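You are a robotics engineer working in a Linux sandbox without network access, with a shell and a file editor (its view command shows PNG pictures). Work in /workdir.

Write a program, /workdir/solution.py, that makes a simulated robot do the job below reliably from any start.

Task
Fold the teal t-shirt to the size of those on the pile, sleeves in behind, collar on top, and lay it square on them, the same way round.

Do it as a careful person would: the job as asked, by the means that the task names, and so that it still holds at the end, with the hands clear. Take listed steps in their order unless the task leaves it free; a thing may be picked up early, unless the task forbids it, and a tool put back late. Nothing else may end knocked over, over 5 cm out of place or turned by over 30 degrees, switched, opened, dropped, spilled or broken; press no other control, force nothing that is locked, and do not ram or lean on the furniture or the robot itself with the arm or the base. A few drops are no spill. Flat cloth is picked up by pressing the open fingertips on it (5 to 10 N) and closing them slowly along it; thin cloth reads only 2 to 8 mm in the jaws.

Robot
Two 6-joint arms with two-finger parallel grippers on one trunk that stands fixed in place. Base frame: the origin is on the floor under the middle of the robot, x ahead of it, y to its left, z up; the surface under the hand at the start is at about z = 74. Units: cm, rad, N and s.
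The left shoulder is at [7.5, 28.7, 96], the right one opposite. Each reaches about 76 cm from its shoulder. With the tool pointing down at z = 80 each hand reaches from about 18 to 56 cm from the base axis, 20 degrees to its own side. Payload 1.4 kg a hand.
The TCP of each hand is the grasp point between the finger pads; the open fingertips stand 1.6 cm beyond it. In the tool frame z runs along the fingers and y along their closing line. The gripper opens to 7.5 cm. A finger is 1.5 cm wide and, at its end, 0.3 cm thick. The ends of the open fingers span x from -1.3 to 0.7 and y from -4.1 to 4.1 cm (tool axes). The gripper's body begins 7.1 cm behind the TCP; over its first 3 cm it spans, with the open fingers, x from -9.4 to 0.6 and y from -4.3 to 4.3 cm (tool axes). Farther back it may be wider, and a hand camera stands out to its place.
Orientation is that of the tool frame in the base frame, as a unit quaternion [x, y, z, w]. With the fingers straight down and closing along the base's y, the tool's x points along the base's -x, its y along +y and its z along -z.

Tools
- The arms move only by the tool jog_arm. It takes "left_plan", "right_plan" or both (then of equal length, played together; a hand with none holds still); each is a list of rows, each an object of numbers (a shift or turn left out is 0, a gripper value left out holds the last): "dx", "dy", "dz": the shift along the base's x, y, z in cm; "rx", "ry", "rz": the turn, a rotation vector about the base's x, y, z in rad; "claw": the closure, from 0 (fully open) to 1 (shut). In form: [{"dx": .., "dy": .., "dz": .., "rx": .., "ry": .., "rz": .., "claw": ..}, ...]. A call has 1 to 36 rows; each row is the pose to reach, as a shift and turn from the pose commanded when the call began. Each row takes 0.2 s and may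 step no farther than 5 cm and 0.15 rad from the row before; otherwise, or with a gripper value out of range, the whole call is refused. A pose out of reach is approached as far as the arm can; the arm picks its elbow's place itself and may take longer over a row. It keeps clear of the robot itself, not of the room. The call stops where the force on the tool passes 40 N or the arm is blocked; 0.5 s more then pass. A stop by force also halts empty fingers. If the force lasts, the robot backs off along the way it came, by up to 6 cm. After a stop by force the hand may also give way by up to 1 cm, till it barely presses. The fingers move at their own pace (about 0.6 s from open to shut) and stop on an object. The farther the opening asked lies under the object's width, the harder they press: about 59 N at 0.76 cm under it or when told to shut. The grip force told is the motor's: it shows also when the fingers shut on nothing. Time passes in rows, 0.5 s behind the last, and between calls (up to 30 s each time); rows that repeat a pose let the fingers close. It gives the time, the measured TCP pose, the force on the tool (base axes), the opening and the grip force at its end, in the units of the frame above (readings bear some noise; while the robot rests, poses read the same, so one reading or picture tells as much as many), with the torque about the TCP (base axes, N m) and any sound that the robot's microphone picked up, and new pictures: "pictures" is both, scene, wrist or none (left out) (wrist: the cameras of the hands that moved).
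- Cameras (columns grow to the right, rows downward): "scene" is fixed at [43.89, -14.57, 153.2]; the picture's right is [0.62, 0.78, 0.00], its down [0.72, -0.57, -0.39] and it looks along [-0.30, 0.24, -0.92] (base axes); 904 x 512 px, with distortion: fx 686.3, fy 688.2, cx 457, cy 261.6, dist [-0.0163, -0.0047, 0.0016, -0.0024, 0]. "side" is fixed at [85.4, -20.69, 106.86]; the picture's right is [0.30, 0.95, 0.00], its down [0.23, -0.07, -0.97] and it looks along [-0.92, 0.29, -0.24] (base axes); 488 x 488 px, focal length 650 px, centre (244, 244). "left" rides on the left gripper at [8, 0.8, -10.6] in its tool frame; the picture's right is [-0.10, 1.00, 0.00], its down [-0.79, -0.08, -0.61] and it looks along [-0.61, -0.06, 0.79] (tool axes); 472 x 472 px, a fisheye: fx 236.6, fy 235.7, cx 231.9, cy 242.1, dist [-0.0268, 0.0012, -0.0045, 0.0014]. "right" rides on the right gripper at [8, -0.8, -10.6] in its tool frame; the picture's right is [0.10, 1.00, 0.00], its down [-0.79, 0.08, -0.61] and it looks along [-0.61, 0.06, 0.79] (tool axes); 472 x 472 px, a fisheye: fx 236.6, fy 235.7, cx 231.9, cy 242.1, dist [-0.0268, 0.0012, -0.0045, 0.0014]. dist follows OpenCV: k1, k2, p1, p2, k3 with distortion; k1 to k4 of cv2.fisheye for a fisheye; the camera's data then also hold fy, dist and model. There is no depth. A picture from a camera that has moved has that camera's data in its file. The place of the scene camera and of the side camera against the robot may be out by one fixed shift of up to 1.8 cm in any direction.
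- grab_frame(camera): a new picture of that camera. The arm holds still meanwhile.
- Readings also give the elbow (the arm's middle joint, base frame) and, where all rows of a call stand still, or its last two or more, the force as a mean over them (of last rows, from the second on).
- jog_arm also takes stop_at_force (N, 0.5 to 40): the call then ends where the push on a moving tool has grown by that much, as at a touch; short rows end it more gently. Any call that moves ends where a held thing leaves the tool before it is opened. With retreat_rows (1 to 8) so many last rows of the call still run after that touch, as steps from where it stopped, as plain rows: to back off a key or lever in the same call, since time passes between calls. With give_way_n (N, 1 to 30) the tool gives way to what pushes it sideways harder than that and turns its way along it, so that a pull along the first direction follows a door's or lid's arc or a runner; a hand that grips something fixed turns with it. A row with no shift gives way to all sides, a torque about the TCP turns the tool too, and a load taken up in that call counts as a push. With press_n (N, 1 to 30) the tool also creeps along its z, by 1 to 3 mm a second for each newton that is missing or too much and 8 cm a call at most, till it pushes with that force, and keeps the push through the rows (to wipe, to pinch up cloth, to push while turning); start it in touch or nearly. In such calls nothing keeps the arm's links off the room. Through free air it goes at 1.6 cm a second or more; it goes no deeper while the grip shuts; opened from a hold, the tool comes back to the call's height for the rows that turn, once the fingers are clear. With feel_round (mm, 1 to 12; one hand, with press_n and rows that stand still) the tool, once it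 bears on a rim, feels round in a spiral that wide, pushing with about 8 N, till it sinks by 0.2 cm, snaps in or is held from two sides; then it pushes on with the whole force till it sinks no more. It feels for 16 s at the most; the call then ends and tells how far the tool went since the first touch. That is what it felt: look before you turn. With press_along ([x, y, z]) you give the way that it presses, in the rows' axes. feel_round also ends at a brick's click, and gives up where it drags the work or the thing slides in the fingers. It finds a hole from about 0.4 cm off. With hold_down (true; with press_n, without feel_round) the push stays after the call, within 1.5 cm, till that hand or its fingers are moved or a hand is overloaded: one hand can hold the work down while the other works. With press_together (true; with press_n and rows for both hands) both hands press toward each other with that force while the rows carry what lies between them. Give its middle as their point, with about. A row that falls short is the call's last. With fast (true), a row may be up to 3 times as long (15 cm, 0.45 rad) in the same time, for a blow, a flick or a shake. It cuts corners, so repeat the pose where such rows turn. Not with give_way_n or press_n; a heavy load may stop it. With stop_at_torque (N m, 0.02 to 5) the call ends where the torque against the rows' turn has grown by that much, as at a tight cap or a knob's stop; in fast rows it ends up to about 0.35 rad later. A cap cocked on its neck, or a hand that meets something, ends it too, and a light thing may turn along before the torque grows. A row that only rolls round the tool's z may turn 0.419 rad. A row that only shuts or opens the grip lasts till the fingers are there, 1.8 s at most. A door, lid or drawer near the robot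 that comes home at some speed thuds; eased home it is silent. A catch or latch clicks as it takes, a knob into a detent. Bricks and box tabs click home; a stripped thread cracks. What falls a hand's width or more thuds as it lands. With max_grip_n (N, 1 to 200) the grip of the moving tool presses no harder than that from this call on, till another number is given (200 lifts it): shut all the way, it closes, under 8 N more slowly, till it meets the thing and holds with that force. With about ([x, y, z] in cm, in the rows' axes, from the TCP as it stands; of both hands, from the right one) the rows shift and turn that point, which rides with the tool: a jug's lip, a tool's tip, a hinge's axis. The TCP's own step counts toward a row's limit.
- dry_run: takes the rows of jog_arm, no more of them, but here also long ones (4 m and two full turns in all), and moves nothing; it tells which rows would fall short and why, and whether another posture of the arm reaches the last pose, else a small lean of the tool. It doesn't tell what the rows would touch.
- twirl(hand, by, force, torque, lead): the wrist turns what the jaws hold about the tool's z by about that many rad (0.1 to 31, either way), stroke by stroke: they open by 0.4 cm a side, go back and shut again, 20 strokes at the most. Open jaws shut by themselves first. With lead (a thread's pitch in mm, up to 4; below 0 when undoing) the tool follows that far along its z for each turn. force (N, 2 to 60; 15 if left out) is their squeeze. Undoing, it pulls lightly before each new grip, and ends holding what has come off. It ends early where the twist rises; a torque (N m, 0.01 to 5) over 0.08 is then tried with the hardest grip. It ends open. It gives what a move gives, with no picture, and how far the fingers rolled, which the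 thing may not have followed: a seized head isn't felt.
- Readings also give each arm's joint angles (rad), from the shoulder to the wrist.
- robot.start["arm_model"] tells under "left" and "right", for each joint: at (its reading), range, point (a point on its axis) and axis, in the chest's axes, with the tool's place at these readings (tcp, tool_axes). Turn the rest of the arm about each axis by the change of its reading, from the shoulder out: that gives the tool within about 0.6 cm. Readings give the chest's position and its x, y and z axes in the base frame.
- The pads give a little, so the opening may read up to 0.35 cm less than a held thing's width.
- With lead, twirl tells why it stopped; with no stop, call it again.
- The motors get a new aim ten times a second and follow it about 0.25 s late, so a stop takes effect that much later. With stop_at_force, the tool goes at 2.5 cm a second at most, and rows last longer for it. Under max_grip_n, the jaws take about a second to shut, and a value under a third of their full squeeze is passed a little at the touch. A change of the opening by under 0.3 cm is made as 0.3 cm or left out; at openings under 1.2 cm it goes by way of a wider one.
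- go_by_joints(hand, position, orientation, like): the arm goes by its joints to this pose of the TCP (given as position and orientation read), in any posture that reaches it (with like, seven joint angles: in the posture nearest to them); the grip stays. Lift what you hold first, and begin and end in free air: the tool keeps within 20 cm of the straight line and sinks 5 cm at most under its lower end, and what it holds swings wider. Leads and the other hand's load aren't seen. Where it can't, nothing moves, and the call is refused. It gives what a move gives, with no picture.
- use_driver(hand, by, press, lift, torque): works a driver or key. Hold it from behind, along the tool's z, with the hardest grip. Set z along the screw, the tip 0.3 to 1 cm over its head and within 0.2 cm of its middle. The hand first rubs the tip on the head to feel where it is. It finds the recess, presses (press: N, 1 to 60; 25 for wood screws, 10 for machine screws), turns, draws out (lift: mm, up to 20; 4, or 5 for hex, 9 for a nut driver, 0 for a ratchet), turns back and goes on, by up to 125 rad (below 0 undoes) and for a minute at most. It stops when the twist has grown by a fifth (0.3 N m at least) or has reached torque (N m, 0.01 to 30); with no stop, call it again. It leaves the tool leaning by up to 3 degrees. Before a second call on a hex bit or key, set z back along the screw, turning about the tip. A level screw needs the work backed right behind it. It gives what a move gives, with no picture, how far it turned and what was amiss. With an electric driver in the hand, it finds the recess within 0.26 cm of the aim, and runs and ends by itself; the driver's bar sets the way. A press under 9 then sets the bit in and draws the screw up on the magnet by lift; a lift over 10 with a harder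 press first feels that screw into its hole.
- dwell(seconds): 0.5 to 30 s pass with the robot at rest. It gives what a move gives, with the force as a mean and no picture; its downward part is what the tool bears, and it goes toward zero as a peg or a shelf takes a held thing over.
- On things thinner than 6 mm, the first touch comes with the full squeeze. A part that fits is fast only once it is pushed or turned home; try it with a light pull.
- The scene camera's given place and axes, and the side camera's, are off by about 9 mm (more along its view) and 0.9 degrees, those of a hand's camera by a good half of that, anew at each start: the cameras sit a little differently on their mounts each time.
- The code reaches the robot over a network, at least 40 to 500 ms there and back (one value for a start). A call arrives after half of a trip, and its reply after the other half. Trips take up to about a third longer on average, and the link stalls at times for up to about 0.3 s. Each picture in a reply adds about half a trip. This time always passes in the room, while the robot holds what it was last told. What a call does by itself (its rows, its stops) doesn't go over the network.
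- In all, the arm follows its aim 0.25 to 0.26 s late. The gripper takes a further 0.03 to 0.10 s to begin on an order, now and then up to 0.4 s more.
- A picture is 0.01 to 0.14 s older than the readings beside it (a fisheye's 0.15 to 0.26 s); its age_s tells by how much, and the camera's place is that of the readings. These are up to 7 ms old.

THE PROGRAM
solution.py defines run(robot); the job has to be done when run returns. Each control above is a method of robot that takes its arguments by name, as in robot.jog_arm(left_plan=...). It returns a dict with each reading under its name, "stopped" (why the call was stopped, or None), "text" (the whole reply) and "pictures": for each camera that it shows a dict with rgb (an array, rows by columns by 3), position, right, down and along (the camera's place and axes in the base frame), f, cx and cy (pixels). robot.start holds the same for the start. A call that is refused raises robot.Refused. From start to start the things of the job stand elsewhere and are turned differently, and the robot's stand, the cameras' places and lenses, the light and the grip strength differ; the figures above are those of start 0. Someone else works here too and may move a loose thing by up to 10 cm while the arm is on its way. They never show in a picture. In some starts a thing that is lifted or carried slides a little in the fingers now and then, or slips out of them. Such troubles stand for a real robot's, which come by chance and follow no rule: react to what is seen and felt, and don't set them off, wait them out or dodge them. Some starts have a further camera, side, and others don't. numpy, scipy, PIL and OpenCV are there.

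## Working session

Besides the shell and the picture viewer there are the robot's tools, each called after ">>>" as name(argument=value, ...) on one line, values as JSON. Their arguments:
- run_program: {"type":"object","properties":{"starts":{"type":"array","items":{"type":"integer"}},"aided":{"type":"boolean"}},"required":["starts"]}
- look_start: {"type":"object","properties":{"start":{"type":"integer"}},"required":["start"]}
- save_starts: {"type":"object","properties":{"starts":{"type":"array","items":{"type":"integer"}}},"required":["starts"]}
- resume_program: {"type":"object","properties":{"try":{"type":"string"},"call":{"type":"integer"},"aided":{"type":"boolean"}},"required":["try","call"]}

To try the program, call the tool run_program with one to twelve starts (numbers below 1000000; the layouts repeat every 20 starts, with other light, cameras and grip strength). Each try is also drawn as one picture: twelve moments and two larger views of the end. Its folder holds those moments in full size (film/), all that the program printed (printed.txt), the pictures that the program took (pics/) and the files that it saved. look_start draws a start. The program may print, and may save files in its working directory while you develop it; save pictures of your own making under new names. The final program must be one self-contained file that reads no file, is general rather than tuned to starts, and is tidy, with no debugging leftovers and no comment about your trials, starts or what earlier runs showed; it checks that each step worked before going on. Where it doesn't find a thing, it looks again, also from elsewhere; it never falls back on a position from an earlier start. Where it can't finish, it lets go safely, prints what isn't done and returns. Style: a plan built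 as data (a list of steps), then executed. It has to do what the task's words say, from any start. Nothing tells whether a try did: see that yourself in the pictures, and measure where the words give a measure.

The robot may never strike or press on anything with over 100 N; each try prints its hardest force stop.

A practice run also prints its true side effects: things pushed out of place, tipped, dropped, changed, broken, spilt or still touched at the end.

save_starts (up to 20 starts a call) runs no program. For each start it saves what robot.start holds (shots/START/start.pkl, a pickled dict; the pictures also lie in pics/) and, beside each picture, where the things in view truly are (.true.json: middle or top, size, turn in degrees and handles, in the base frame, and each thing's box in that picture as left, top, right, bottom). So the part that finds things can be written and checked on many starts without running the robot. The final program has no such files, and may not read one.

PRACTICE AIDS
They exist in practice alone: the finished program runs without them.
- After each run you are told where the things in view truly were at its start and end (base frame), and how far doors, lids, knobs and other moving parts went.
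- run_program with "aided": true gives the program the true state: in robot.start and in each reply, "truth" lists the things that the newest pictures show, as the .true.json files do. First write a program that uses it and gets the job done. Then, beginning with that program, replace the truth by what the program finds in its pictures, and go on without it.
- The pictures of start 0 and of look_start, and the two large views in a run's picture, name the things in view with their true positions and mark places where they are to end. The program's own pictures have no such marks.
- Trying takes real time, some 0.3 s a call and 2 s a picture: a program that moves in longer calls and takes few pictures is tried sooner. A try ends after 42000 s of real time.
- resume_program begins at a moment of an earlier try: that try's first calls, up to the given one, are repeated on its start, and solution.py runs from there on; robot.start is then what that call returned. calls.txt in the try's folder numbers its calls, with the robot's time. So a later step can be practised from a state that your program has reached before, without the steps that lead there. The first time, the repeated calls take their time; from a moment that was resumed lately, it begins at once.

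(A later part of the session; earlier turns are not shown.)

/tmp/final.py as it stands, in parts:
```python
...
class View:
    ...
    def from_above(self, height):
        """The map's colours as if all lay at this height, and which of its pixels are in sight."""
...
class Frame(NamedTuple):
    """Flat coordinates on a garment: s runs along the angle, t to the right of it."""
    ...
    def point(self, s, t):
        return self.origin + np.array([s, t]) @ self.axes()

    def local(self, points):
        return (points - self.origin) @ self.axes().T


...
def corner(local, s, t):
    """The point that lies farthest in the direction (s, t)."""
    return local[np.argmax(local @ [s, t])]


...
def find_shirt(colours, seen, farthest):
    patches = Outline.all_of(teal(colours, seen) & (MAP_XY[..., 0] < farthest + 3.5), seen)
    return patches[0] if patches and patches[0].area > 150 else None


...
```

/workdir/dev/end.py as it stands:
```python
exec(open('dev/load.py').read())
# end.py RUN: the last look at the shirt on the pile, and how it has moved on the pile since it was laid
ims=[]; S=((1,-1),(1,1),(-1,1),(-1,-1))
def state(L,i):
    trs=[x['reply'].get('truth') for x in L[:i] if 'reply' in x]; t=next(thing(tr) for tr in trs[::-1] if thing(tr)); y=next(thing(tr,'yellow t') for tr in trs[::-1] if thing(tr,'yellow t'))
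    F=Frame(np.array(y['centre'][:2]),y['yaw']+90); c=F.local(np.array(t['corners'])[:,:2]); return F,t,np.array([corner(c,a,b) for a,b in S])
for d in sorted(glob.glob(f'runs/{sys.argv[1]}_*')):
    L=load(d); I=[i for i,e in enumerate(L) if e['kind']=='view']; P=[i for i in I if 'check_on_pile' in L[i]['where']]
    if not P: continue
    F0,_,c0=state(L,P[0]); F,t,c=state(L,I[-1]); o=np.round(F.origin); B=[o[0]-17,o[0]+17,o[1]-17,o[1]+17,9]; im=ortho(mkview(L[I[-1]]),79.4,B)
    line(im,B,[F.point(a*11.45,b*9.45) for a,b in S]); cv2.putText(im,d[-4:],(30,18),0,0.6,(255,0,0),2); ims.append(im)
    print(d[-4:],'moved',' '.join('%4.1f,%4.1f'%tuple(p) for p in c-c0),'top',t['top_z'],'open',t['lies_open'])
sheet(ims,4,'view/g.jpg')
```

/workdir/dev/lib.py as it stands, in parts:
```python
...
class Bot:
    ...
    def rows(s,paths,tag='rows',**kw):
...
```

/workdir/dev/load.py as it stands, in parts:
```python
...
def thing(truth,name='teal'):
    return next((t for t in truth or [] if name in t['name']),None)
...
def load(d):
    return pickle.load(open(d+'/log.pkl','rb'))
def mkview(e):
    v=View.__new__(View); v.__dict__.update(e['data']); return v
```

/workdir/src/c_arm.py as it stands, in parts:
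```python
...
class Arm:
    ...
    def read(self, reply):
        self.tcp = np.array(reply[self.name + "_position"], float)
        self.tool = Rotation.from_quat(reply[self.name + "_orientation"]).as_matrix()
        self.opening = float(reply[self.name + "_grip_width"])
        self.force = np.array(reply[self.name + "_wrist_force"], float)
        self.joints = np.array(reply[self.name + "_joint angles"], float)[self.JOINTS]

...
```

```bash
cd /workdir; python dev/fp.py 048; python dev/lt.py 048; python dev/end.py 048
```

```text
  run     n  len0  flap Tflap  loss neck- margi   end count  drag   hem first strok    px   ang soone  head    h2
   48  8745  22.7   7.9   7.6   5.7   6.2   1.4  -0.4  16.0  20.5  42.4   2.5   0.0  36.0  -2.0   0.0   3.0   6.3
   48  8687  24.0   9.6   8.6   5.5   8.4   0.3  -1.5  16.0  18.0  43.0   2.5   0.0  34.7  -3.0   0.0   3.0   5.6
   48  8816  23.8   9.3   9.3   6.3   6.8   2.5  -1.5  16.0  18.0  42.8   3.0   0.0  36.7   7.0   0.0   3.0   5.5
   48  8843  23.7   9.2   9.3   4.6   6.8   2.5  -0.7  16.0  18.0  42.3   2.8   0.0  48.2  18.0   0.0   1.5   5.6
   48  8725  24.0   9.6   9.6   4.9   7.2   2.4  -0.9  16.0  20.5  42.9   2.6   0.0  36.8   1.0   0.0   1.5   5.5
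   48  8791  24.0   9.6   9.8   4.3   7.0   2.8  -1.5  16.0  17.8  42.7   2.6   0.0  44.4  27.0   0.0   1.5   6.1
   48  8705  24.5  10.3  10.3   9.4   9.1   1.2  -1.0  16.0  20.5  42.8   2.3   1.0  36.0  -2.0   0.0   0.0   5.6
   48  8836  24.2   9.9  10.3   6.0   7.9   2.4  -1.5  16.0  17.5  42.8   3.0   0.0  36.6   6.0   0.0   0.0   4.8
   48  8763  24.4  10.2  10.6   4.3   9.2   1.5  -1.2  17.0  17.9  42.5   2.3   1.0  48.5  20.0   0.0   0.0   4.7
   48  8667  25.1  11.1  10.8   7.0   9.0   1.7  -0.9  16.0  18.0  42.9   1.9   1.0  31.5   1.0   0.0   1.5   6.3
   48  8871  24.6  10.4  10.9   6.4   8.6   2.3  -1.0  16.0  18.0  42.6   2.5   0.0  44.8  23.0   0.0   3.0   6.0
   48  8647  24.9  10.8  11.5   9.6  10.4   1.0  -0.9  16.0  18.3  42.6   2.0   1.0  31.6   2.0   0.0   0.0   6.8
mean         24.2   9.8   9.9   6.2   8.0   1.8  -1.1  16.1  18.6  42.7   2.5   0.3  38.8   8.2   0.0   1.5   5.7
sd            0.6   0.8   1.0   1.7   1.2   0.7   0.4   0.3   1.1   0.2   0.3   0.5   5.8  10.4   0.0   1.2   0.6
       len0  1.00  1.00  0.93  0.50  0.87 -0.13 -0.26  0.14 -0.35  0.46 -0.62  0.68 -0.17  0.07   nan -0.50  0.10
      Tflap  0.93  0.93  1.00  0.45  0.80  0.09 -0.20  0.22 -0.38  0.21 -0.49  0.62  0.01  0.27   nan -0.62  0.04
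       loss  0.50  0.50  0.45  1.00  0.64 -0.42  0.15 -0.33  0.23  0.19 -0.51  0.59 -0.63 -0.50   nan -0.32  0.46
   neck-hem  0.87  0.87  0.80  0.64  1.00 -0.52 -0.11  0.28 -0.21  0.27 -0.74  0.80 -0.26 -0.13   nan -0.56  0.15
  run     n  len0  hang neck1 shld1 hemL1 hemR1 neck2 shld2 hemL2 hemR2  span  lImg  back front    h1    h2   ang    px
   48    12  24.2  14.3  23.7  23.0  15.6  15.1  17.5  17.4  11.2  10.7  19.2  19.2   3.6  -1.8   3.7   5.7   8.2  38.8
sd            0.6   0.2   0.7   0.7   0.7   0.5   1.4   0.7   1.1   1.0   0.8   0.8   1.1   1.6   0.3   0.6  10.4   5.8
min          22.7  14.0  22.3  22.0  14.6  14.6  14.3  16.0   9.8   9.2  17.4  17.5   1.5  -5.6   3.2   4.7  -3.0  31.5
max          25.1  14.8  25.1  24.3  16.6  16.2  19.5  18.7  13.0  12.4  20.5  20.2   5.2  -0.0   4.2   6.8  27.0  48.5
8647 moved  0.1, 0.3  0.4, 0.0 -0.2, 0.1 -0.1, 0.0 top 83.2 open 0.24
8667 moved -0.7,-1.0  0.6,-0.3  0.0,-0.0 -0.1, 0.1 top 83.5 open 0.23
8687 moved  0.4, 0.0  0.6,-0.2  0.4, 0.6 -0.0,-0.0 top 82.9 open 0.26
8705 moved  0.1,-0.0  0.3,-0.1 -0.1,-0.1  0.0, 0.0 top 83.2 open 0.23
8725 moved  0.4,-0.1  1.0, 0.0 -0.2,-0.0  0.0,-0.0 top 82.2 open 0.27
8745 moved -0.3,-0.1  0.5, 0.1 -0.1, 0.0 -0.1, 0.0 top 83.6 open 0.25
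8763 moved  0.2,-0.0  1.4,-1.3 -0.1, 0.2 -0.3, 0.0 top 82.4 open 0.29
8791 moved  0.1, 0.0  0.4,-0.2 -0.1, 0.1 -0.2, 0.0 top 83.3 open 0.28
8816 moved -0.2,-0.0  0.4,-0.0  0.0, 0.0 -0.2, 0.1 top 83.4 open 0.25
8836 moved -0.2,-0.0 -0.0, 0.1 -0.2,-0.0 -0.0,-0.1 top 82.9 open 0.25
8843 moved  0.4, 0.1  0.2, 0.2 -0.3,-0.1  0.0,-0.1 top 82.9 open 0.28
8871 moved  0.1,-0.3 -0.1,-0.0 -0.0, 0.1 -0.1, 0.1 top 82.9 open 0.25
numpy/lib/_function_base_impl.py:3065: RuntimeWarning: invalid value encountered in divide
  c /= stddev[:, None]
numpy/lib/_function_base_impl.py:3066: RuntimeWarning: invalid value encountered in divide
  c /= stddev[None, :]
```

View /workdir/view/g.jpg

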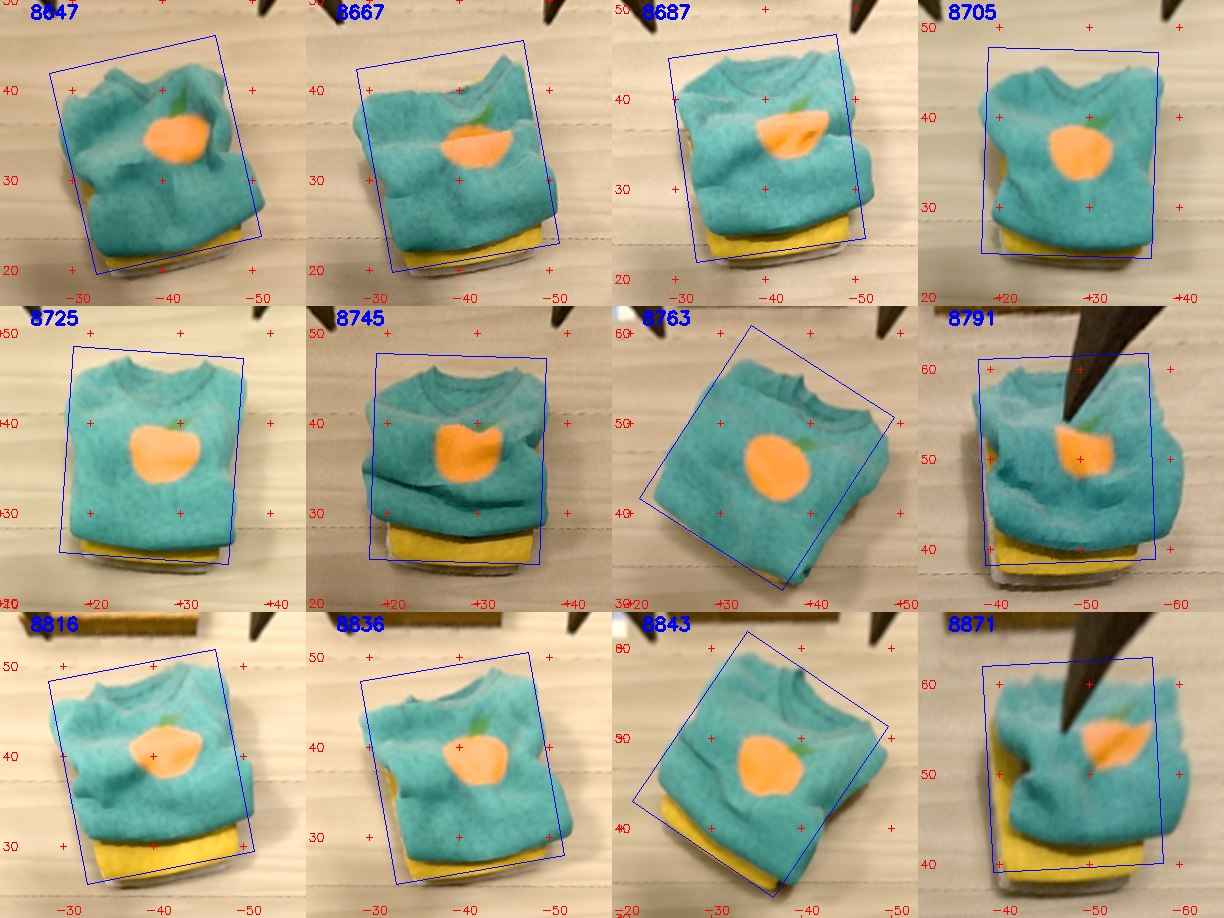

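```bash
cd /workdir; ls old; diff old/src047/e_job.py src/e_job.py; for f in a_head b_view c_arm d_shape; do diff old/src047/$f.py src/$f.py; done; diff old/src044/e_job.py old/src047/e_job.py; python dev/lt.py 041 042 043 044 046 047 2>/dev/null
```

```text
e_job_012.py
e_job_015.py
e_job_z.py
final_040.py
src024
src025
src029
src030
src031
src032
src033
src034
src036
src037
src038
src040
src044
src047
variants_012.py
variants_015.py
variants_z.py
57,60c57,61
< # Ways to carry it, the best first: how much farther in the left hand pinches; how much sooner the shirt
< # is let down; how the hands point there; yaw and lean of each hand as it pinches.
< CARRY_WAYS = [(*way, *aims, *hands) for way in ((0, 0), (0, 2.5), (1.2, 0)) for aims in POINTINGS for hands in (
<     ((-160, 28), (-15, 24)), ((-160, 18), (-15, 24)), ((-170, 20), (-10, 28)), ((-145, 20), (-25, 28)))]
---
> # Ways to carry it, the best first: how much farther in the left hand pinches; how much sooner the shirt is let
> # down; how far beyond their place the hands go; how they point there; yaw and lean of each hand as it pinches.
> CARRY_WAYS = [(*way, *aims, *hands) for way in ((0, 0, 3), (0, 0, 0), (0, 2.5, 0), (1.2, 0, 0)) for aims in POINTINGS
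>               for hands in (((-160, 28), (-15, 24)), ((-160, 18), (-15, 24)), ((-170, 20), (-10, 28)),
>                             ((-145, 20), (-25, 28)))]
65,66c66,69
< # Letting it down: share of the way still to go, height as a share of what hangs, how far it still hangs.
< LANDING = [(0.945, 0.95, 1), (0.645, 0.78, 1), (0.31, 0.57, 0.6), (0.09, 0.40, 0.3), (0, 0.2, 0.1)]
---
> # Letting it down: share of the way still to go, share of the way beyond, height as a share of what hangs, how far
> # it still hangs. The hands go too far and come back down, so that the loose collar end does not roll under.
> LANDING = [(0.95, 0, 0.95, 1), (0.6, 0, 0.8, 1), (0.27, 0.3, 0.68, 0.6), (0.06, 0.8, 0.57, 0.3),
>            (0, 1, 0.42, 0.15), (0, 0.5, 0.25, 0.05), (0.05, 0, 0.17, 0)]
486c489
<         def stages(sooner):
---
>         def stages(sooner, beyond):
488,489c491,492
<             drawn = min(DRAWN, place.origin[0] - hang - NEAREST_HUNG) - sooner
<             lifted, hung, down = start.point(-0.6 * hang, 0), place.point(-hang - drawn, 0), place.point(-1, 0)
---
>             way = min(hang + DRAWN, place.origin[0] - NEAREST_HUNG) - sooner
>             lifted, hung = start.point(-0.6 * hang, 0), place.point(-way, 0)
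494c497,498
<                     *((down + part * (hung - down), PILE_TOP + high * hang, 1, hangs) for part, high, hangs in LANDING),
---
>                     *((place.point(over * beyond - part * way, 0), PILE_TOP + high * hang, 1, hangs)
>                       for part, over, high, hangs in LANDING),
497c501
<         def plan(inward, sooner, heading, least, share, *hands):
---
>         def plan(inward, sooner, beyond, heading, least, share, *hands):
504c508
<                 for middle, z, turn, hangs in stages(sooner):
---
>                 for middle, z, turn, hangs in stages(sooner, beyond):
520c524
<         self.handle(paths, TABLE + 1.5, [(3, 3)] * 4)
---
>         self.handle(paths, TABLE + 1.5, [(3, 3), (3, 3), (4, 3), (4, 2)])
41a42
> CHEST_PART, HEM_PART = 23.0, 17.2       # how long the two layers of the halved shirt then usually are
416c417
<         """Look how far the hem has drifted sideways while it was drawn along. Gives the shoulders' shift for that."""
---
>         """Look how far the hem has drifted while it was drawn along. Gives the shoulders' shift for that."""
421,422c422,423
<         drift = np.median(drifts) if len(drifts) > 7 else 0.0
<         self.hem = Frame(hem.point(0, drift), hem.angle), width
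---
>         drift = np.array([np.clip(s.max() + 0.9, -1.2, 1.2), np.median(drifts)] if len(drifts) > 7 else [0, 0])
>         self.hem = Frame(hem.point(*drift), hem.angle), width
424c425
<         return at(0.7 * drift * hem.axes()[1], 0)
---
>         return at(0.7 * drift @ hem.axes(), 0)
465c466
<         hem_end = 17.2 - 0.35 * (max(length, 21) - 23) - length / 2     # a longer chest leaves less for the hem
---
>         hem_end = HEM_PART - 0.35 * max(length - CHEST_PART, -2) - length / 2   # a longer chest leaves less for the hem
  run     n  len0  hang neck1 shld1 hemL1 hemR1 neck2 shld2 hemL2 hemR2  span  lImg  back front    h1    h2   ang    px
   41     9  22.8  15.5  22.3  21.7  17.0  16.2  21.0  20.2  15.3  14.8  22.1  21.2   1.7  -0.2   3.8   4.3  14.3  40.6
   44    12  22.9  15.4  22.2  21.7  16.8  15.9  20.7  20.3  15.3  14.1  22.1  21.3   1.7  -0.6   3.9   4.5  11.1  38.8
   46    12  23.2  15.3  22.5  21.8  16.8  15.8  20.9  20.1  15.0  14.3  22.0  21.8   1.2  -0.8   3.7   4.5  12.7  39.2
   47    12  23.3  15.3  22.6  21.9  16.6  15.8  20.5  20.2  14.9  14.5  21.9  21.6   1.1  -1.3   3.6   4.3  11.9  40.0
sd            0.6   0.2   0.6   0.7   0.6   0.6   0.7   0.6   0.8   0.9   0.8   0.5   0.5   0.8   0.3   0.3   8.3   4.2
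min          22.0  14.8  20.8  20.1  15.0  14.8  18.1  19.1  13.5  10.7  19.8  20.2   0.4  -4.3   3.2   3.6  -2.0  31.2
max          24.8  15.8  24.2  23.2  18.2  16.9  21.8  21.9  17.5  16.0  23.7  22.7   2.5   0.6   4.5   5.2  28.0  49.5
```

```bash
cd /workdir; cp old/src047/e_job.py src/e_job.py; cat dev/fp.py; python dev/fp.py 041 044 046 047 2>/dev/null | tail -55
```

```text
exec(open('dev/load.py').read())
# fp.py RUNS: the free flap against where the neck lands
R=[]; S=((1,-1),(1,1),(-1,1),(-1,-1))
for run in sys.argv[1:]:
  for d in sorted(glob.glob(f'runs/{run}_*')):
    L=load(d); ix=lambda tag:[i for i,e in enumerate(L) if e.get('tag')==tag]
    if not ix('placed'): continue
    tr=lambda i,n='teal': next(thing(x['reply'].get('truth'),n) for x in L[:i][::-1] if 'reply' in x and thing(x['reply'].get('truth'),n))
    ic=ix('carry')[0]; C=L[ic]; t1=tr(ic); B=Frame(np.array(C['box'][0]),C['box'][1]); c1=B.local(np.array(t1['corners'])[:,:2]); c1=np.array([corner(c1,a,b) for a,b in S])
    n1=B.local(np.array(t1['neck'][:2])); h1=B.local(np.array(t1['own_corners'])[:2,:2])
    ip=ix('placed')[0]; t2=tr(ip); y=tr(ip,'yellow t'); P=Frame(np.array(y['centre'][:2]),y['yaw']+90); c2=P.local(np.array(t2['corners'])[:,:2]); c2=np.array([corner(c2,a,b) for a,b in S])
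    n2=P.local(np.array(t2['neck'][:2])); s=C['hang']-C['length']/2; dr=L[ix('drift')[0]]; hf=L[ix('half')[0]]
    ch=L[[i for i in ix('chosen') if 'carry' in L[i]['where']][0]]['choice']
    R.append([int(run),int(d.split('start')[-1]),C['length'],C['length']-C['hang'],n1[0]-s,n1[0]-c1[2:,0].mean()-(n2[0]-c2[2:,0].mean()),n1[0]-h1[0,0],h1[0,0]-s,dr['end'],dr['count'],hf['drag'],hf['hem'],np.mean([p[0] for p in hf['spots'].values()]),len(ix('halved'))>1,P.origin[0],P.angle,ch[1],ch[2],t2['top_z']-78.2])
R=np.array(R,float); N='run n len0 flap Tflap loss neck-hem margin end count drag hem first stroked px ang sooner head h2'.split(); pickle.dump((R,N),open('/tmp/fp.pkl','wb'))
print(' '.join('%5s'%k[:5] for k in N))
for r in R[np.argsort(R[:,4])][-26:]: print('%5d %5d'%tuple(r[:2]),' '.join('%5.1f'%v for v in r[2:]))
Q=R[R[:,0]!=45]; print('mean       ',' '.join('%5.1f'%v for v in Q[:,2:].mean(0))); print('sd         ',' '.join('%5.1f'%v for v in Q[:,2:].std(0)))
C=np.corrcoef(Q[:,2:].T)
for k in ('len0','Tflap','loss','neck-hem'): print('%11s'%k,' '.join('%5.2f'%v for v in C[N.index(k)-2]))
  run     n  len0  flap Tflap  loss neck- margi   end count  drag   hem first strok    px   ang soone  head    h2
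   46  8160  22.8   7.4   7.8   1.6   5.6   2.2  -0.5  16.0  18.0  42.2   2.6   1.0  44.1  26.0   0.0 -82.0   4.4
   47  8558  23.2   7.9   7.9   1.6   5.6   2.3  -1.2  16.0  18.0  42.8   2.5   0.0  41.0  12.0   0.0 -82.0   4.1
   46  8229  23.1   7.7   7.9   1.1   5.5   2.4  -1.0  16.0  18.0  42.7   2.6   1.0  45.0  23.0   0.0 -82.0   3.7
   44  7692  22.9   7.5   7.9   1.7   5.3   2.6  -0.3  16.0  17.4  42.6   2.4   0.0  39.2  10.0   0.0 -82.0   4.2
   44  7732  23.1   7.7   7.9   0.9   3.9   4.0  -0.7  16.0  17.5  42.6   3.0   1.0  39.1  10.0   0.0 -82.0   4.9
   41  7347  23.4   8.1   7.9   1.7   5.5   2.5  -1.6  16.0  18.0  43.1   3.0   1.0  31.5   1.0   0.0 -82.0   4.8
   41  7437  23.2   7.9   8.0   0.8   5.8   2.2  -0.5  16.0  17.5  42.8   2.9   1.0  37.1  11.0   0.0 -82.0   4.4
   46  8297  23.5   8.3   8.0   1.5   5.4   2.6  -1.5  16.0  18.0  43.0   2.9   0.0  36.0  12.0   0.0 -82.0   4.3
   47  8632  22.8   7.3   8.0   1.4   5.4   2.6  -1.2  16.0  17.8  42.4   2.6   1.0  38.8  11.0   0.0 -82.0   4.1
   41  7290  23.1   7.7   8.1   1.3   6.2   2.0  -1.3  16.0  18.2  42.7   2.5   0.0  41.3  21.0   0.0 -82.0   3.9
   47  8468  23.3   8.0   8.2   1.3   6.7   1.5  -1.4  16.0  17.7  42.6   2.3   1.0  39.9  10.0   0.0 -82.0   4.6
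   44  7820  23.3   8.0   8.2   0.6   6.6   1.6  -0.5  16.0  18.0  42.5   2.5   1.0  44.9  21.0   0.0 -82.0   4.6
   47  8585  23.3   8.0   8.3   1.7   6.9   1.4  -2.3  28.0  20.8  43.1   2.5   0.0  36.0  -2.0   0.0 -82.0   4.4
   44  7787  23.3   8.0   8.4   3.5   7.1   1.2  -1.9  16.0  18.4  42.6   2.3   1.0  31.2   2.0   0.0 -82.0   4.8
   46  8275  23.3   7.9   8.4   1.8   6.0   2.4  -0.8  16.0  18.1  42.8   2.7   0.0  39.8  12.0   0.0 -82.0   4.8
   46  8206  23.5   8.3   8.5   1.8   6.6   1.9  -1.1  16.0  17.7  42.4   2.1   0.0  42.7  20.0   0.0 -82.0   4.2
   46  8392  23.5   8.3   8.5   1.5   6.8   1.7  -1.5  17.0  17.8  42.5   2.4   0.0  39.0  10.0   0.0 -82.0   4.4
   44  7716  23.4   8.1   8.5   1.8   7.0   1.5  -1.2  16.0  18.3  42.8   2.7   0.0  36.8   6.0   0.0 -82.0   4.5
   46  8250  23.2   7.8   8.5   1.5   6.3   2.2  -1.1  16.0  18.2  42.6   2.6   0.0  41.5  21.0   0.0 -82.0   4.8
   44  7766  23.5   8.3   8.5   2.2   6.3   2.2  -1.1  16.0  17.9  43.1   2.7   0.0  42.9  20.0   0.0 -82.0   4.3
   47  8533  24.0   8.9   8.7   1.5   5.7   3.0  -1.0  16.0  17.2  42.4   2.9   1.0  43.6  21.0   0.0 -82.0   4.6
   41  7396  23.5   8.2   8.7   1.0   6.1   2.6  -1.4  16.0  17.6  42.1   2.6   1.0  36.8   4.0   0.0 -82.0   4.3
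   44  7816  23.6   8.3   8.8   1.5   6.6   2.2  -1.5  16.0  18.2  42.8   2.5   1.0  36.6   6.0   0.0 -82.0   4.6
   46  8307  24.2   9.2   9.1   2.8   7.7   1.4  -1.1  16.0  18.0  43.2   2.5   0.0  31.6   0.0   0.0 -82.0   5.2
   47  8443  24.1   9.1   9.4   4.0   7.4   2.0  -1.6  16.0  18.1  42.7   2.5   1.0  49.5  28.0   0.0 -82.0   4.3
   47  8487  24.8  10.0  10.3   6.1   9.2   1.1  -1.7  16.0  17.8  42.8   2.3   1.0  31.4   3.0   0.0 -82.0   4.6
mean         23.1   7.7   7.9   1.6   5.6   2.2  -1.0  16.4  18.1  42.6   2.6   0.5  39.6  12.4   0.0 -82.0   4.4
sd            0.6   0.8   0.8   0.9   1.2   0.6   0.5   1.9   0.8   0.3   0.2   0.5   4.2   8.3   0.0   0.0   0.3
       len0  1.00  1.00  0.94  0.64  0.85 -0.37 -0.57  0.04 -0.03  0.39 -0.19  0.12 -0.21 -0.13   nan   nan  0.29
      Tflap  0.94  0.94  1.00  0.63  0.88 -0.37 -0.56  0.04 -0.04  0.33 -0.22  0.20 -0.11 -0.02   nan   nan  0.20
       loss  0.64  0.64  0.63  1.00  0.66 -0.43 -0.38 -0.00 -0.00  0.23 -0.33  0.07 -0.29 -0.16   nan   nan  0.22
   neck-hem  0.85  0.85  0.88  0.66  1.00 -0.76 -0.59  0.16  0.13  0.35 -0.43  0.06 -0.21 -0.12   nan   nan  0.24
```

```bash
cd /workdir; cat > /tmp/rg.py <<'E'
import pickle,numpy as np
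R,N=pickle.load(open('/tmp/fp.pkl','rb'))
c=lambda k:R[:,N.index(k)]
for runs in ((41,44),(46,47),(41,44,46,47)):
    m=np.isin(c('run'),runs)
    for tgt in ('len0','Tflap','neck-hem'):
        for cols in (('end',),('end','hem','first','stroked')):
            X=np.c_[np.ones(m.sum()),np.array([c(k)[m]-c(k)[m].mean() for k in cols]).T]
            if len(runs)==4: X=np.c_[X,(c('run')[m]>45)]
            b=np.linalg.lstsq(X,c(tgt)[m],rcond=None)[0]; r=c(tgt)[m]-X@b
            se=np.sqrt(np.diag(np.linalg.inv(X.T@X)))*r.std()
            print(runs,tgt,cols,np.round(b,2),np.round(se,2),'sd %.2f -> %.2f'%(c(tgt)[m].std(),r.std()),'mean end %.2f'%c('end')[m].mean())
E
python /tmp/rg.py; grep -h variant runs/046_start8160/log.txt runs/047_start8487/log.txt runs/044_start7787/log.txt | cut -c1-300; grep -h drift runs/047_start8487/log.txt runs/046_start8307/log.txt
```

```text
(41, 44) len0 ('end',) [22.89 -0.6 ] [0.08 0.14] sd 0.49 -> 0.36 mean end -0.85
(41, 44) len0 ('end', 'hem', 'first', 'stroked') [22.89 -0.58  0.2   0.58  0.03] [0.07 0.17 0.31 0.44 0.17] sd 0.49 -> 0.33 mean end -0.85
(41, 44) Tflap ('end',) [ 7.65 -0.93] [0.13 0.23] sd 0.78 -> 0.58 mean end -0.85
(41, 44) Tflap ('end', 'hem', 'first', 'stroked') [ 7.65 -0.9   0.05  0.46  0.18] [0.12 0.3  0.53 0.75 0.29] sd 0.78 -> 0.56 mean end -0.85
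(41, 44) neck-hem ('end',) [ 5.33 -1.38] [0.18 0.32] sd 1.13 -> 0.82 mean end -0.85
(41, 44) neck-hem ('end', 'hem', 'first', 'stroked') [ 5.33 -1.27  0.22 -0.87  0.01] [0.18 0.43 0.76 1.08 0.41] sd 1.13 -> 0.81 mean end -0.85
(46, 47) len0 ('end',) [23.22 -0.53] [0.11 0.24] sd 0.57 -> 0.52 mean end -1.15
(46, 47) len0 ('end', 'hem', 'first', 'stroked') [23.22 -0.35  0.79 -0.95  0.29] [0.09 0.22 0.37 0.44 0.2 ] sd 0.57 -> 0.45 mean end -1.15
(46, 47) Tflap ('end',) [ 8.04 -0.7 ] [0.15 0.34] sd 0.81 -> 0.74 mean end -1.15
(46, 47) Tflap ('end', 'hem', 'first', 'stroked') [ 8.04 -0.44  1.17 -1.51  0.57] [0.13 0.3  0.5  0.6  0.27] sd 0.81 -> 0.61 mean end -1.15
(46, 47) neck-hem ('end',) [ 5.88 -1.13] [0.21 0.47] sd 1.14 -> 1.03 mean end -1.15
(46, 47) neck-hem ('end', 'hem', 'first', 'stroked') [ 5.88 -0.6   1.81 -2.87  0.65] [0.15 0.37 0.61 0.73 0.33] sd 1.14 -> 0.75 mean end -1.15
(41, 44, 46, 47) len0 ('end',) [22.98 -0.57  0.15] [0.1  0.13 0.14] sd 0.56 -> 0.45 mean end -1.01
(41, 44, 46, 47) len0 ('end', 'hem', 'first', 'stroked') [22.97 -0.4   0.6  -0.43  0.19  0.17] [0.09 0.14 0.25 0.33 0.14 0.13] sd 0.56 -> 0.42 mean end -1.01
(41, 44, 46, 47) Tflap ('end',) [ 7.78 -0.83  0.14] [0.15 0.2  0.21] sd 0.82 -> 0.67 mean end -1.01
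(41, 44, 46, 47) Tflap ('end', 'hem', 'first', 'stroked') [ 7.77 -0.56  0.79 -0.86  0.44  0.17] [0.14 0.21 0.37 0.49 0.2  0.19] sd 0.82 -> 0.62 mean end -1.01
(41, 44, 46, 47) neck-hem ('end',) [ 5.54 -1.27  0.16] [0.21 0.28 0.29] sd 1.17 -> 0.94 mean end -1.01
(41, 44, 46, 47) neck-hem ('end', 'hem', 'first', 'stroked') [ 5.5  -0.78  1.24 -2.24  0.42  0.22] [0.18 0.28 0.49 0.64 0.26 0.25] sd 1.17 -> 0.81 mean end -1.01
  # variant {'film': [], 'Z': 2.4, 'DUAL': 0, 'AIM_OFF': [[0.0, 0.0], [0.0, 0.03], [-7.7, 0.12]]}
  # variant {'film': [], 'PAT': 0, 'AIM_OFF': [[0.1, 0.0], [0.0, 0.03], [-7.7, 0.12]]}
  # variant {'film': []}
  # drift {'drift': [-0.79, 1.18], 'count': 16, 'end': -1.69, 'hem': [[35.88, 7.2], 89.21]}
  # drift {'drift': 0.53, 'count': 16, 'end': -1.06, 'hem': [[35.32, 8.01], 91.66]}
```

```bash
cd /workdir; cat dev/load.py; cat dev/end.py; cat dev/fin.py; cat dev/ed.py
```

```text
import sys,pickle,glob,time,os,json
sys.path.insert(0,'dev')
exec(''.join(open(f).read() for f in sorted(glob.glob('src/[a-e]_*.py'))))
np.set_printoptions(precision=1,suppress=True,linewidth=200)
def ortho(v,z,B):
    import geo
    cam=dict(rgb=v.rgb,position=v.place,right=v.axes[0],down=v.axes[1],along=v.axes[2],f=v.focal[0],fy=v.focal[1],cx=v.centre[0],cy=v.centre[1],dist=v.dist,model='fisheye')
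    im=geo.ortho(cam,*B,z=z); im=np.clip((im/255.)**0.8*255*1.1,0,255).astype(np.uint8)
    return geo.grid(im,*B,step=10)
def dot(im,B,p,c=(0,255,255),r=3): cv2.circle(im,(int((B[3]-p[1])*B[4]),int((B[1]-p[0])*B[4])),r,c,-1)
def line(im,B,P,c=(255,0,0),closed=True): cv2.polylines(im,[np.int32([[(B[3]-p[1])*B[4],(B[1]-p[0])*B[4]] for p in P])],closed,c,1)
def sheet(ims,cols,out):
    ims=list(ims)
    while len(ims)%cols: ims.append(np.zeros_like(ims[0]))
    cv2.imwrite(out,np.vstack([np.hstack(ims[i:i+cols]) for i in range(0,len(ims),cols)]),[1,87])
def thing(truth,name='teal'):
    return next((t for t in truth or [] if name in t['name']),None)
import solution as _S
def load(d):
    return pickle.load(open(d+'/log.pkl','rb'))
def mkview(e):
    v=View.__new__(View); v.__dict__.update(e['data']); return v
exec(open('dev/load.py').read())
# end.py RUN: the last look at the shirt on the pile, and how it has moved on the pile since it was laid
ims=[]; S=((1,-1),(1,1),(-1,1),(-1,-1))
def state(L,i):
    trs=[x['reply'].get('truth') for x in L[:i] if 'reply' in x]; t=next(thing(tr) for tr in trs[::-1] if thing(tr)); y=next(thing(tr,'yellow t') for tr in trs[::-1] if thing(tr,'yellow t'))
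    F=Frame(np.array(y['centre'][:2]),y['yaw']+90); c=F.local(np.array(t['corners'])[:,:2]); return F,t,np.array([corner(c,a,b) for a,b in S])
for d in sorted(glob.glob(f'runs/{sys.argv[1]}_*')):
    L=load(d); I=[i for i,e in enumerate(L) if e['kind']=='view']; P=[i for i in I if 'check_on_pile' in L[i]['where']]
    if not P: continue
    F0,_,c0=state(L,P[0]); F,t,c=state(L,I[-1]); o=np.round(F.origin); B=[o[0]-17,o[0]+17,o[1]-17,o[1]+17,9]; im=ortho(mkview(L[I[-1]]),79.4,B)
    line(im,B,[F.point(a*11.45,b*9.45) for a,b in S]); cv2.putText(im,d[-4:],(30,18),0,0.6,(255,0,0),2); ims.append(im)
    print(d[-4:],'moved',' '.join('%4.1f,%4.1f'%tuple(p) for p in c-c0),'top',t['top_z'],'open',t['lies_open'])
sheet(ims,4,'view/g.jpg')
exec(open('dev/load.py').read())
# fin.py RUN < rows "start  shirt_x shirt_y  neck_x neck_y  pile_x pile_y yaw": the last picture of unaided tries, measured
A=np.array([[0.10,1,0],[-0.79,0.08,-0.61],[-0.61,0.06,0.79]]); A=Rotation.from_matrix(A).as_matrix()
ims=[]; S=((1,-1),(1,1),(-1,1),(-1,-1))
print('start   length width fill rough turn | middle s,t | neck s,t | edges back,front,left,right')
for row in sys.stdin.read().strip().splitlines():
    n,mx,my,nx,ny,px,py,yaw=map(float,row.split()); d=f'runs/{sys.argv[1]}_start{int(n)}'
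    f=sorted(glob.glob(d+'/pics/*_right.png'))[-1]; p=json.load(open(f[:-4]+'.json')); p['rgb']=cv2.imread(f)[...,::-1].copy()
    axes=np.array([p[k] for k in('right','down','along')]); tool=axes.T@A; tcp=np.array(p['position'])-tool@[8,-0.8,-10.6]
    v=View(p,tcp,tool,7.5); m=v.mount(); m=np.array([8,-0.8,-10.6]) if m is None else m
    v.put_right(np.zeros(3),v.tilt(v.tilt(np.zeros(3),3.5)[0],0.5)[0],m); F=Frame(np.array([px,py]),yaw+90)
    o=find_shirt(*v.from_above(79.5),99)
    v.place=v.place+at(np.array([mx,my])+0.25*toward(F.angle)-o.centre,0)       # the true middle fixes the camera's place
    col,seen=v.from_above(79.5); o=find_shirt(col,seen,99); box,l,w=o.box(F.angle); loc=box.local(MAP_XY)
    inner=(cv2.erode(np.uint8(teal(col,seen)&o.mask),np.ones((9,9)))>0)&(loc[...,0]<l/2-6.5)&(loc[...,0]>-l/2+2.5)
    g=np.log(col[...,1].astype(np.float32)+col[...,2]+5); W=inner.astype(np.float32); bl=lambda s: cv2.GaussianBlur(g*W,(0,0),s)/(cv2.GaussianBlur(W,(0,0),s)+1e-6)
    lo,hi=np.percentile(F.local(o.points),[2,98],axis=0)
    print(int(n),' %5.1f %5.1f %5.2f %4.1f %4.0f |'%(l,w,o.area/l/w,100*(bl(1.6)-bl(9))[inner].std(),box.angle-F.angle),F.local(np.array([mx,my])),F.local(np.array([nx,ny]))-[11.45,0],np.array([-lo[0]-11.45,hi[0]-11.45,-lo[1]-9.45,hi[1]-9.45]))
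    c=np.round(F.origin); B=[c[0]-17,c[0]+17,c[1]-17,c[1]+17,9]; im=ortho(v,79.5,B)
    line(im,B,[F.point(a*11.45,b*9.45) for a,b in S]); dot(im,B,(nx,ny),(0,0,255),2); cv2.putText(im,str(int(n)),(30,18),0,0.6,(255,0,0),2); ims.append(im)
sheet(ims,4,'view/g.jpg')
class Ed:
    def __init__(s,p): s.p=p; s.s=open(p).read()
    def rep(s,a,b,n=1):
        assert s.s.count(a)==n,(a,s.s.count(a)); s.s=s.s.replace(a,b)
    def cut(s,a,b,new):
        i=s.s.index(a); j=s.s.index(b,i); s.s=s.s[:i]+new+s.s[j:]
    def save(s): open(s.p,'w').write(s.s)
```

```bash
cd /workdir; cat > dev/co.py <<'E'
exec(open('dev/load.py').read())
# co.py RUNS: how far the chest reaches beyond the print's foot on the pile, against the true loss at the neck
S=((1,-1),(1,1),(-1,1),(-1,-1)); rows=[]
for run in sys.argv[1:]:
  for d in sorted(glob.glob(f'runs/{run}_*')):
    L=load(d); ix=[i for i,e in enumerate(L) if e.get('tag')=='placed']
    if not ix: continue
    ip=ix[-1]; tr=lambda i,n='teal': next(thing(x['reply'].get('truth'),n) for x in L[:i][::-1] if 'reply' in x and thing(x['reply'].get('truth'),n))
    V=[e for e in L[:ip] if e['kind']=='view']; e=V[-1]
    t2=tr(ip); y=tr(ip,'yellow t'); P=Frame(np.array(y['centre'][:2]),y['yaw']+90); c2=P.local(np.array(t2['corners'])[:,:2]); c2=np.array([corner(c2,a,b) for a,b in S])
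    n2=P.local(np.array(t2['neck'][:2])); sh=P.local(np.array(t2['own_corners'])[2:,:2])
    o=find_shirt(*mkview(e).from_above(79.5),99)
    if o is None or len(o.print)<40: print(d,'no print'); continue
    box=o.box(P.angle)[0]; fr=Frame(box.point(box.local(o.print)[:,0].min(),0),box.angle); s,t=fr.local(o.points).T
    pl=np.linspace(-7,7,8); ends=np.array([s[np.abs(t-p)<0.8].max(initial=0) for p in pl])
    rows.append((n2[0]-c2[2:,0].mean(),run,d[-4:],ends,o.hidden,t2['lies_open']))
for r in sorted(rows,key=lambda r:r[0]): print('%5.1f'%r[0],r[1],r[2],r[3],'med %.1f mid %.1f hid %.2f open %.2f'%(np.median(r[3]),r[3][2:6].mean(),r[4],r[5]))
E
python dev/co.py 044 045 047 048
```

```text
 13.8 045 7945 [11.3 11.3 11.3 11.   9.8  9.1  9.7  9.9] med 10.5 mid 10.3 hid 0.00 open 0.25
 14.4 048 8705 [11.2 11.8 12.1 11.2 10.6 11.7 12.3 12.7] med 11.7 mid 11.4 hid 0.00 open 0.23
 15.6 045 8159 [11.3 11.4 11.2 11.2  9.8  9.9 10.6 10.9] med 11.1 mid 10.6 hid 0.00 open 0.27
 15.6 048 8647 [11.  10.9 11.9 12.5 11.  10.  10.3 10.2] med 11.0 mid 11.4 hid 0.00 open 0.24
 16.9 045 8102 [12.9 12.8 12.7 13.  12.  12.5 12.9 13. ] med 12.9 mid 12.6 hid 0.00 open 0.28
 16.9 048 8667 [11.4 11.  10.7 10.   9.5  9.3  9.6 11.3] med 10.3 mid 9.9 hid 0.00 open 0.23
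 17.0 048 8745 [11.  11.8 12.5 12.  11.5 11.5 12.2 12.2] med 11.9 mid 11.9 hid 0.00 open 0.25
 17.1 045 7927 [11.4 11.3 10.9 10.5  9.6 10.1 10.5 10.9] med 10.7 mid 10.3 hid 0.00 open 0.25
 17.5 048 8816 [11.4 11.5 11.9 11.2 11.2 11.5 11.8 11.3] med 11.4 mid 11.4 hid 0.00 open 0.25
 17.5 045 8081 [11.4 11.5 11.6 11.2 10.8 11.4 12.9 12.7] med 11.5 mid 11.3 hid 0.00 open 0.27
 17.7 045 8048 [13.1 13.3 13.2 12.6 12.2 12.6 11.9 12.8] med 12.7 mid 12.7 hid 0.00 open 0.27
 17.7 045 7992 [11.6 11.7 12.4 12.2 10.9 11.7 13.2 13.8] med 12.0 mid 11.8 hid 0.00 open 0.27
 17.8 045 8078 [12.7 13.1 12.9 11.7 11.7 12.7 12.1 11.9] med 12.4 mid 12.3 hid 0.00 open 0.29
 18.2 048 8871 [11.7 12.5 12.  11.9 11.6 11.1 10.9 10.3] med 11.7 mid 11.7 hid 0.00 open 0.25
 18.3 047 8487 [11.6 12.  12.3 12.2 10.7 10.7 11.4 11.4] med 11.5 mid 11.5 hid 0.00 open 0.27
 18.4 048 8836 [11.8 11.5 11.5 10.6 10.9 11.4 11.9 11.8] med 11.5 mid 11.1 hid 0.00 open 0.25
 18.7 048 8843 [12.8 13.4 13.9 13.1 12.5 12.3 12.6 12.6] med 12.7 mid 13.0 hid 0.00 open 0.28
 19.0 048 8791 [13.5 14.3 13.7 13.2 13.1 13.2 13.6 12.8] med 13.3 mid 13.3 hid 0.00 open 0.28
 19.1 048 8687 [10.8 11.8 12.  11.5 11.2 11.2 11.  11. ] med 11.2 mid 11.5 hid 0.00 open 0.26
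 19.4 044 7787 [12.6 13.1 13.6 13.7 12.5 12.1 12.6 13.3] med 12.9 mid 13.0 hid 0.00 open 0.28
 19.4 047 8443 [13.4 14.6 14.7 12.  10.7 10.6  7.6 11.3] med 11.6 mid 12.0 hid 0.15 open 0.31
 19.5 048 8725 [12.4 13.3 13.5 12.7 12.  12.7 13.3 13. ] med 12.8 mid 12.7 hid 0.00 open 0.27
 19.7 048 8763 [12.  12.5 12.9 12.2 12.  12.7 13.4 12.7] med 12.6 mid 12.5 hid 0.00 open 0.29
 19.8 044 7752 [14.1 14.6 14.7 13.9 13.3 13.6 14.6 14.1] med 14.1 mid 13.9 hid 0.00 open 0.29
 19.9 045 8031 [13.2 13.9 13.9 11.6 11.8 12.9 14.4 13.6] med 13.4 mid 12.5 hid 0.00 open 0.30
 20.0 044 7844 [13.3 13.7 13.7 13.5 13.3 13.5 13.9 13.7] med 13.6 mid 13.5 hid 0.00 open 0.30
 20.3 044 7865 [13.7 14.  14.7 14.2 13.6 13.2 13.8 14.1] med 13.9 mid 13.9 hid 0.00 open 0.29
 20.3 044 7899 [13.9 14.3 14.3 13.7 13.4 13.9 13.8 13.1] med 13.9 mid 13.8 hid 0.00 open 0.29
 20.7 047 8616 [13.4 14.2 14.5 13.9 13.6 13.7 13.6 13.3] med 13.6 mid 13.9 hid 0.00 open 0.30
 20.7 044 7914 [13.4 14.2 14.4 13.4 12.9 13.3 13.7 13.1] med 13.4 mid 13.5 hid 0.00 open 0.30
 20.7 047 8632 [13.8 14.2 14.3 13.9 13.8 13.9 14.3 14.2] med 14.0 mid 14.0 hid 0.00 open 0.30
 20.8 047 8558 [14.  15.2 14.7 14.2 14.2 14.6 15.  14.2] med 14.4 mid 14.4 hid 0.00 open 0.29
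 20.8 044 7732 [12.5 13.2 13.  12.4 12.3 12.5 12.7 11.8] med 12.5 mid 12.5 hid 0.00 open 0.30
 21.0 044 7692 [12.7 13.5 13.1 13.  13.1 13.4 13.6 13. ] med 13.1 mid 13.1 hid 0.00 open 0.28
 21.0 047 8579 [13.5 14.4 14.9 14.  13.5 13.7 14.  13.6] med 13.8 mid 14.0 hid 0.00 open 0.30
 21.0 044 7766 [13.2 13.9 13.6 13.3 13.  13.1 13.1 12.6] med 13.2 mid 13.3 hid 0.00 open 0.30
 21.0 047 8511 [13.6 14.4 14.9 14.4 14.  14.3 14.6 14.6] med 14.4 mid 14.4 hid 0.00 open 0.30
 21.1 047 8401 [13.4 14.2 14.6 13.9 13.4 13.6 14.2 13.8] med 13.8 mid 13.9 hid 0.00 open 0.29
 21.1 047 8422 [14.4 14.9 14.1 13.9 14.2 14.8 14.8 14.2] med 14.3 mid 14.3 hid 0.00 open 0.29
 21.3 047 8585 [13.2 13.6 14.2 13.6 13.5 14.  14.4 14.3] med 13.8 mid 13.8 hid 0.00 open 0.30
 21.4 044 7816 [11.5 12.  11.8 12.  12.2 12.  12.  11.8] med 12.0 mid 12.0 hid 0.00 open 0.30
 21.4 045 8003 [13.9 14.7 14.2 13.6 13.3 13.9 14.3 13.2] med 13.9 mid 13.7 hid 0.00 open 0.32
 21.4 045 8133 [13.3 13.8 14.2 13.3 13.  13.2 13.4 13. ] med 13.3 mid 13.4 hid 0.00 open 0.30
 21.4 047 8533 [13.9 14.  15.1 14.9 13.8 13.4 13.9 14.8] med 14.0 mid 14.3 hid 0.00 open 0.29
 21.6 044 7716 [12.4 13.1 13.4 13.2 12.7 12.3 12.9 12.9] med 12.9 mid 12.9 hid 0.00 open 0.29
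 21.7 045 7976 [13.  13.5 13.9 13.1 13.  13.2 13.4 12.9] med 13.2 mid 13.3 hid 0.00 open 0.30
 21.8 044 7820 [13.3 14.3 14.5 13.7 13.6 13.7 13.3 13.2] med 13.6 mid 13.9 hid 0.00 open 0.32
 22.0 047 8468 [13.1 13.2 14.3 13.9 13.5 14.  13.6 13.3] med 13.6 mid 13.9 hid 0.00 open 0.29
```

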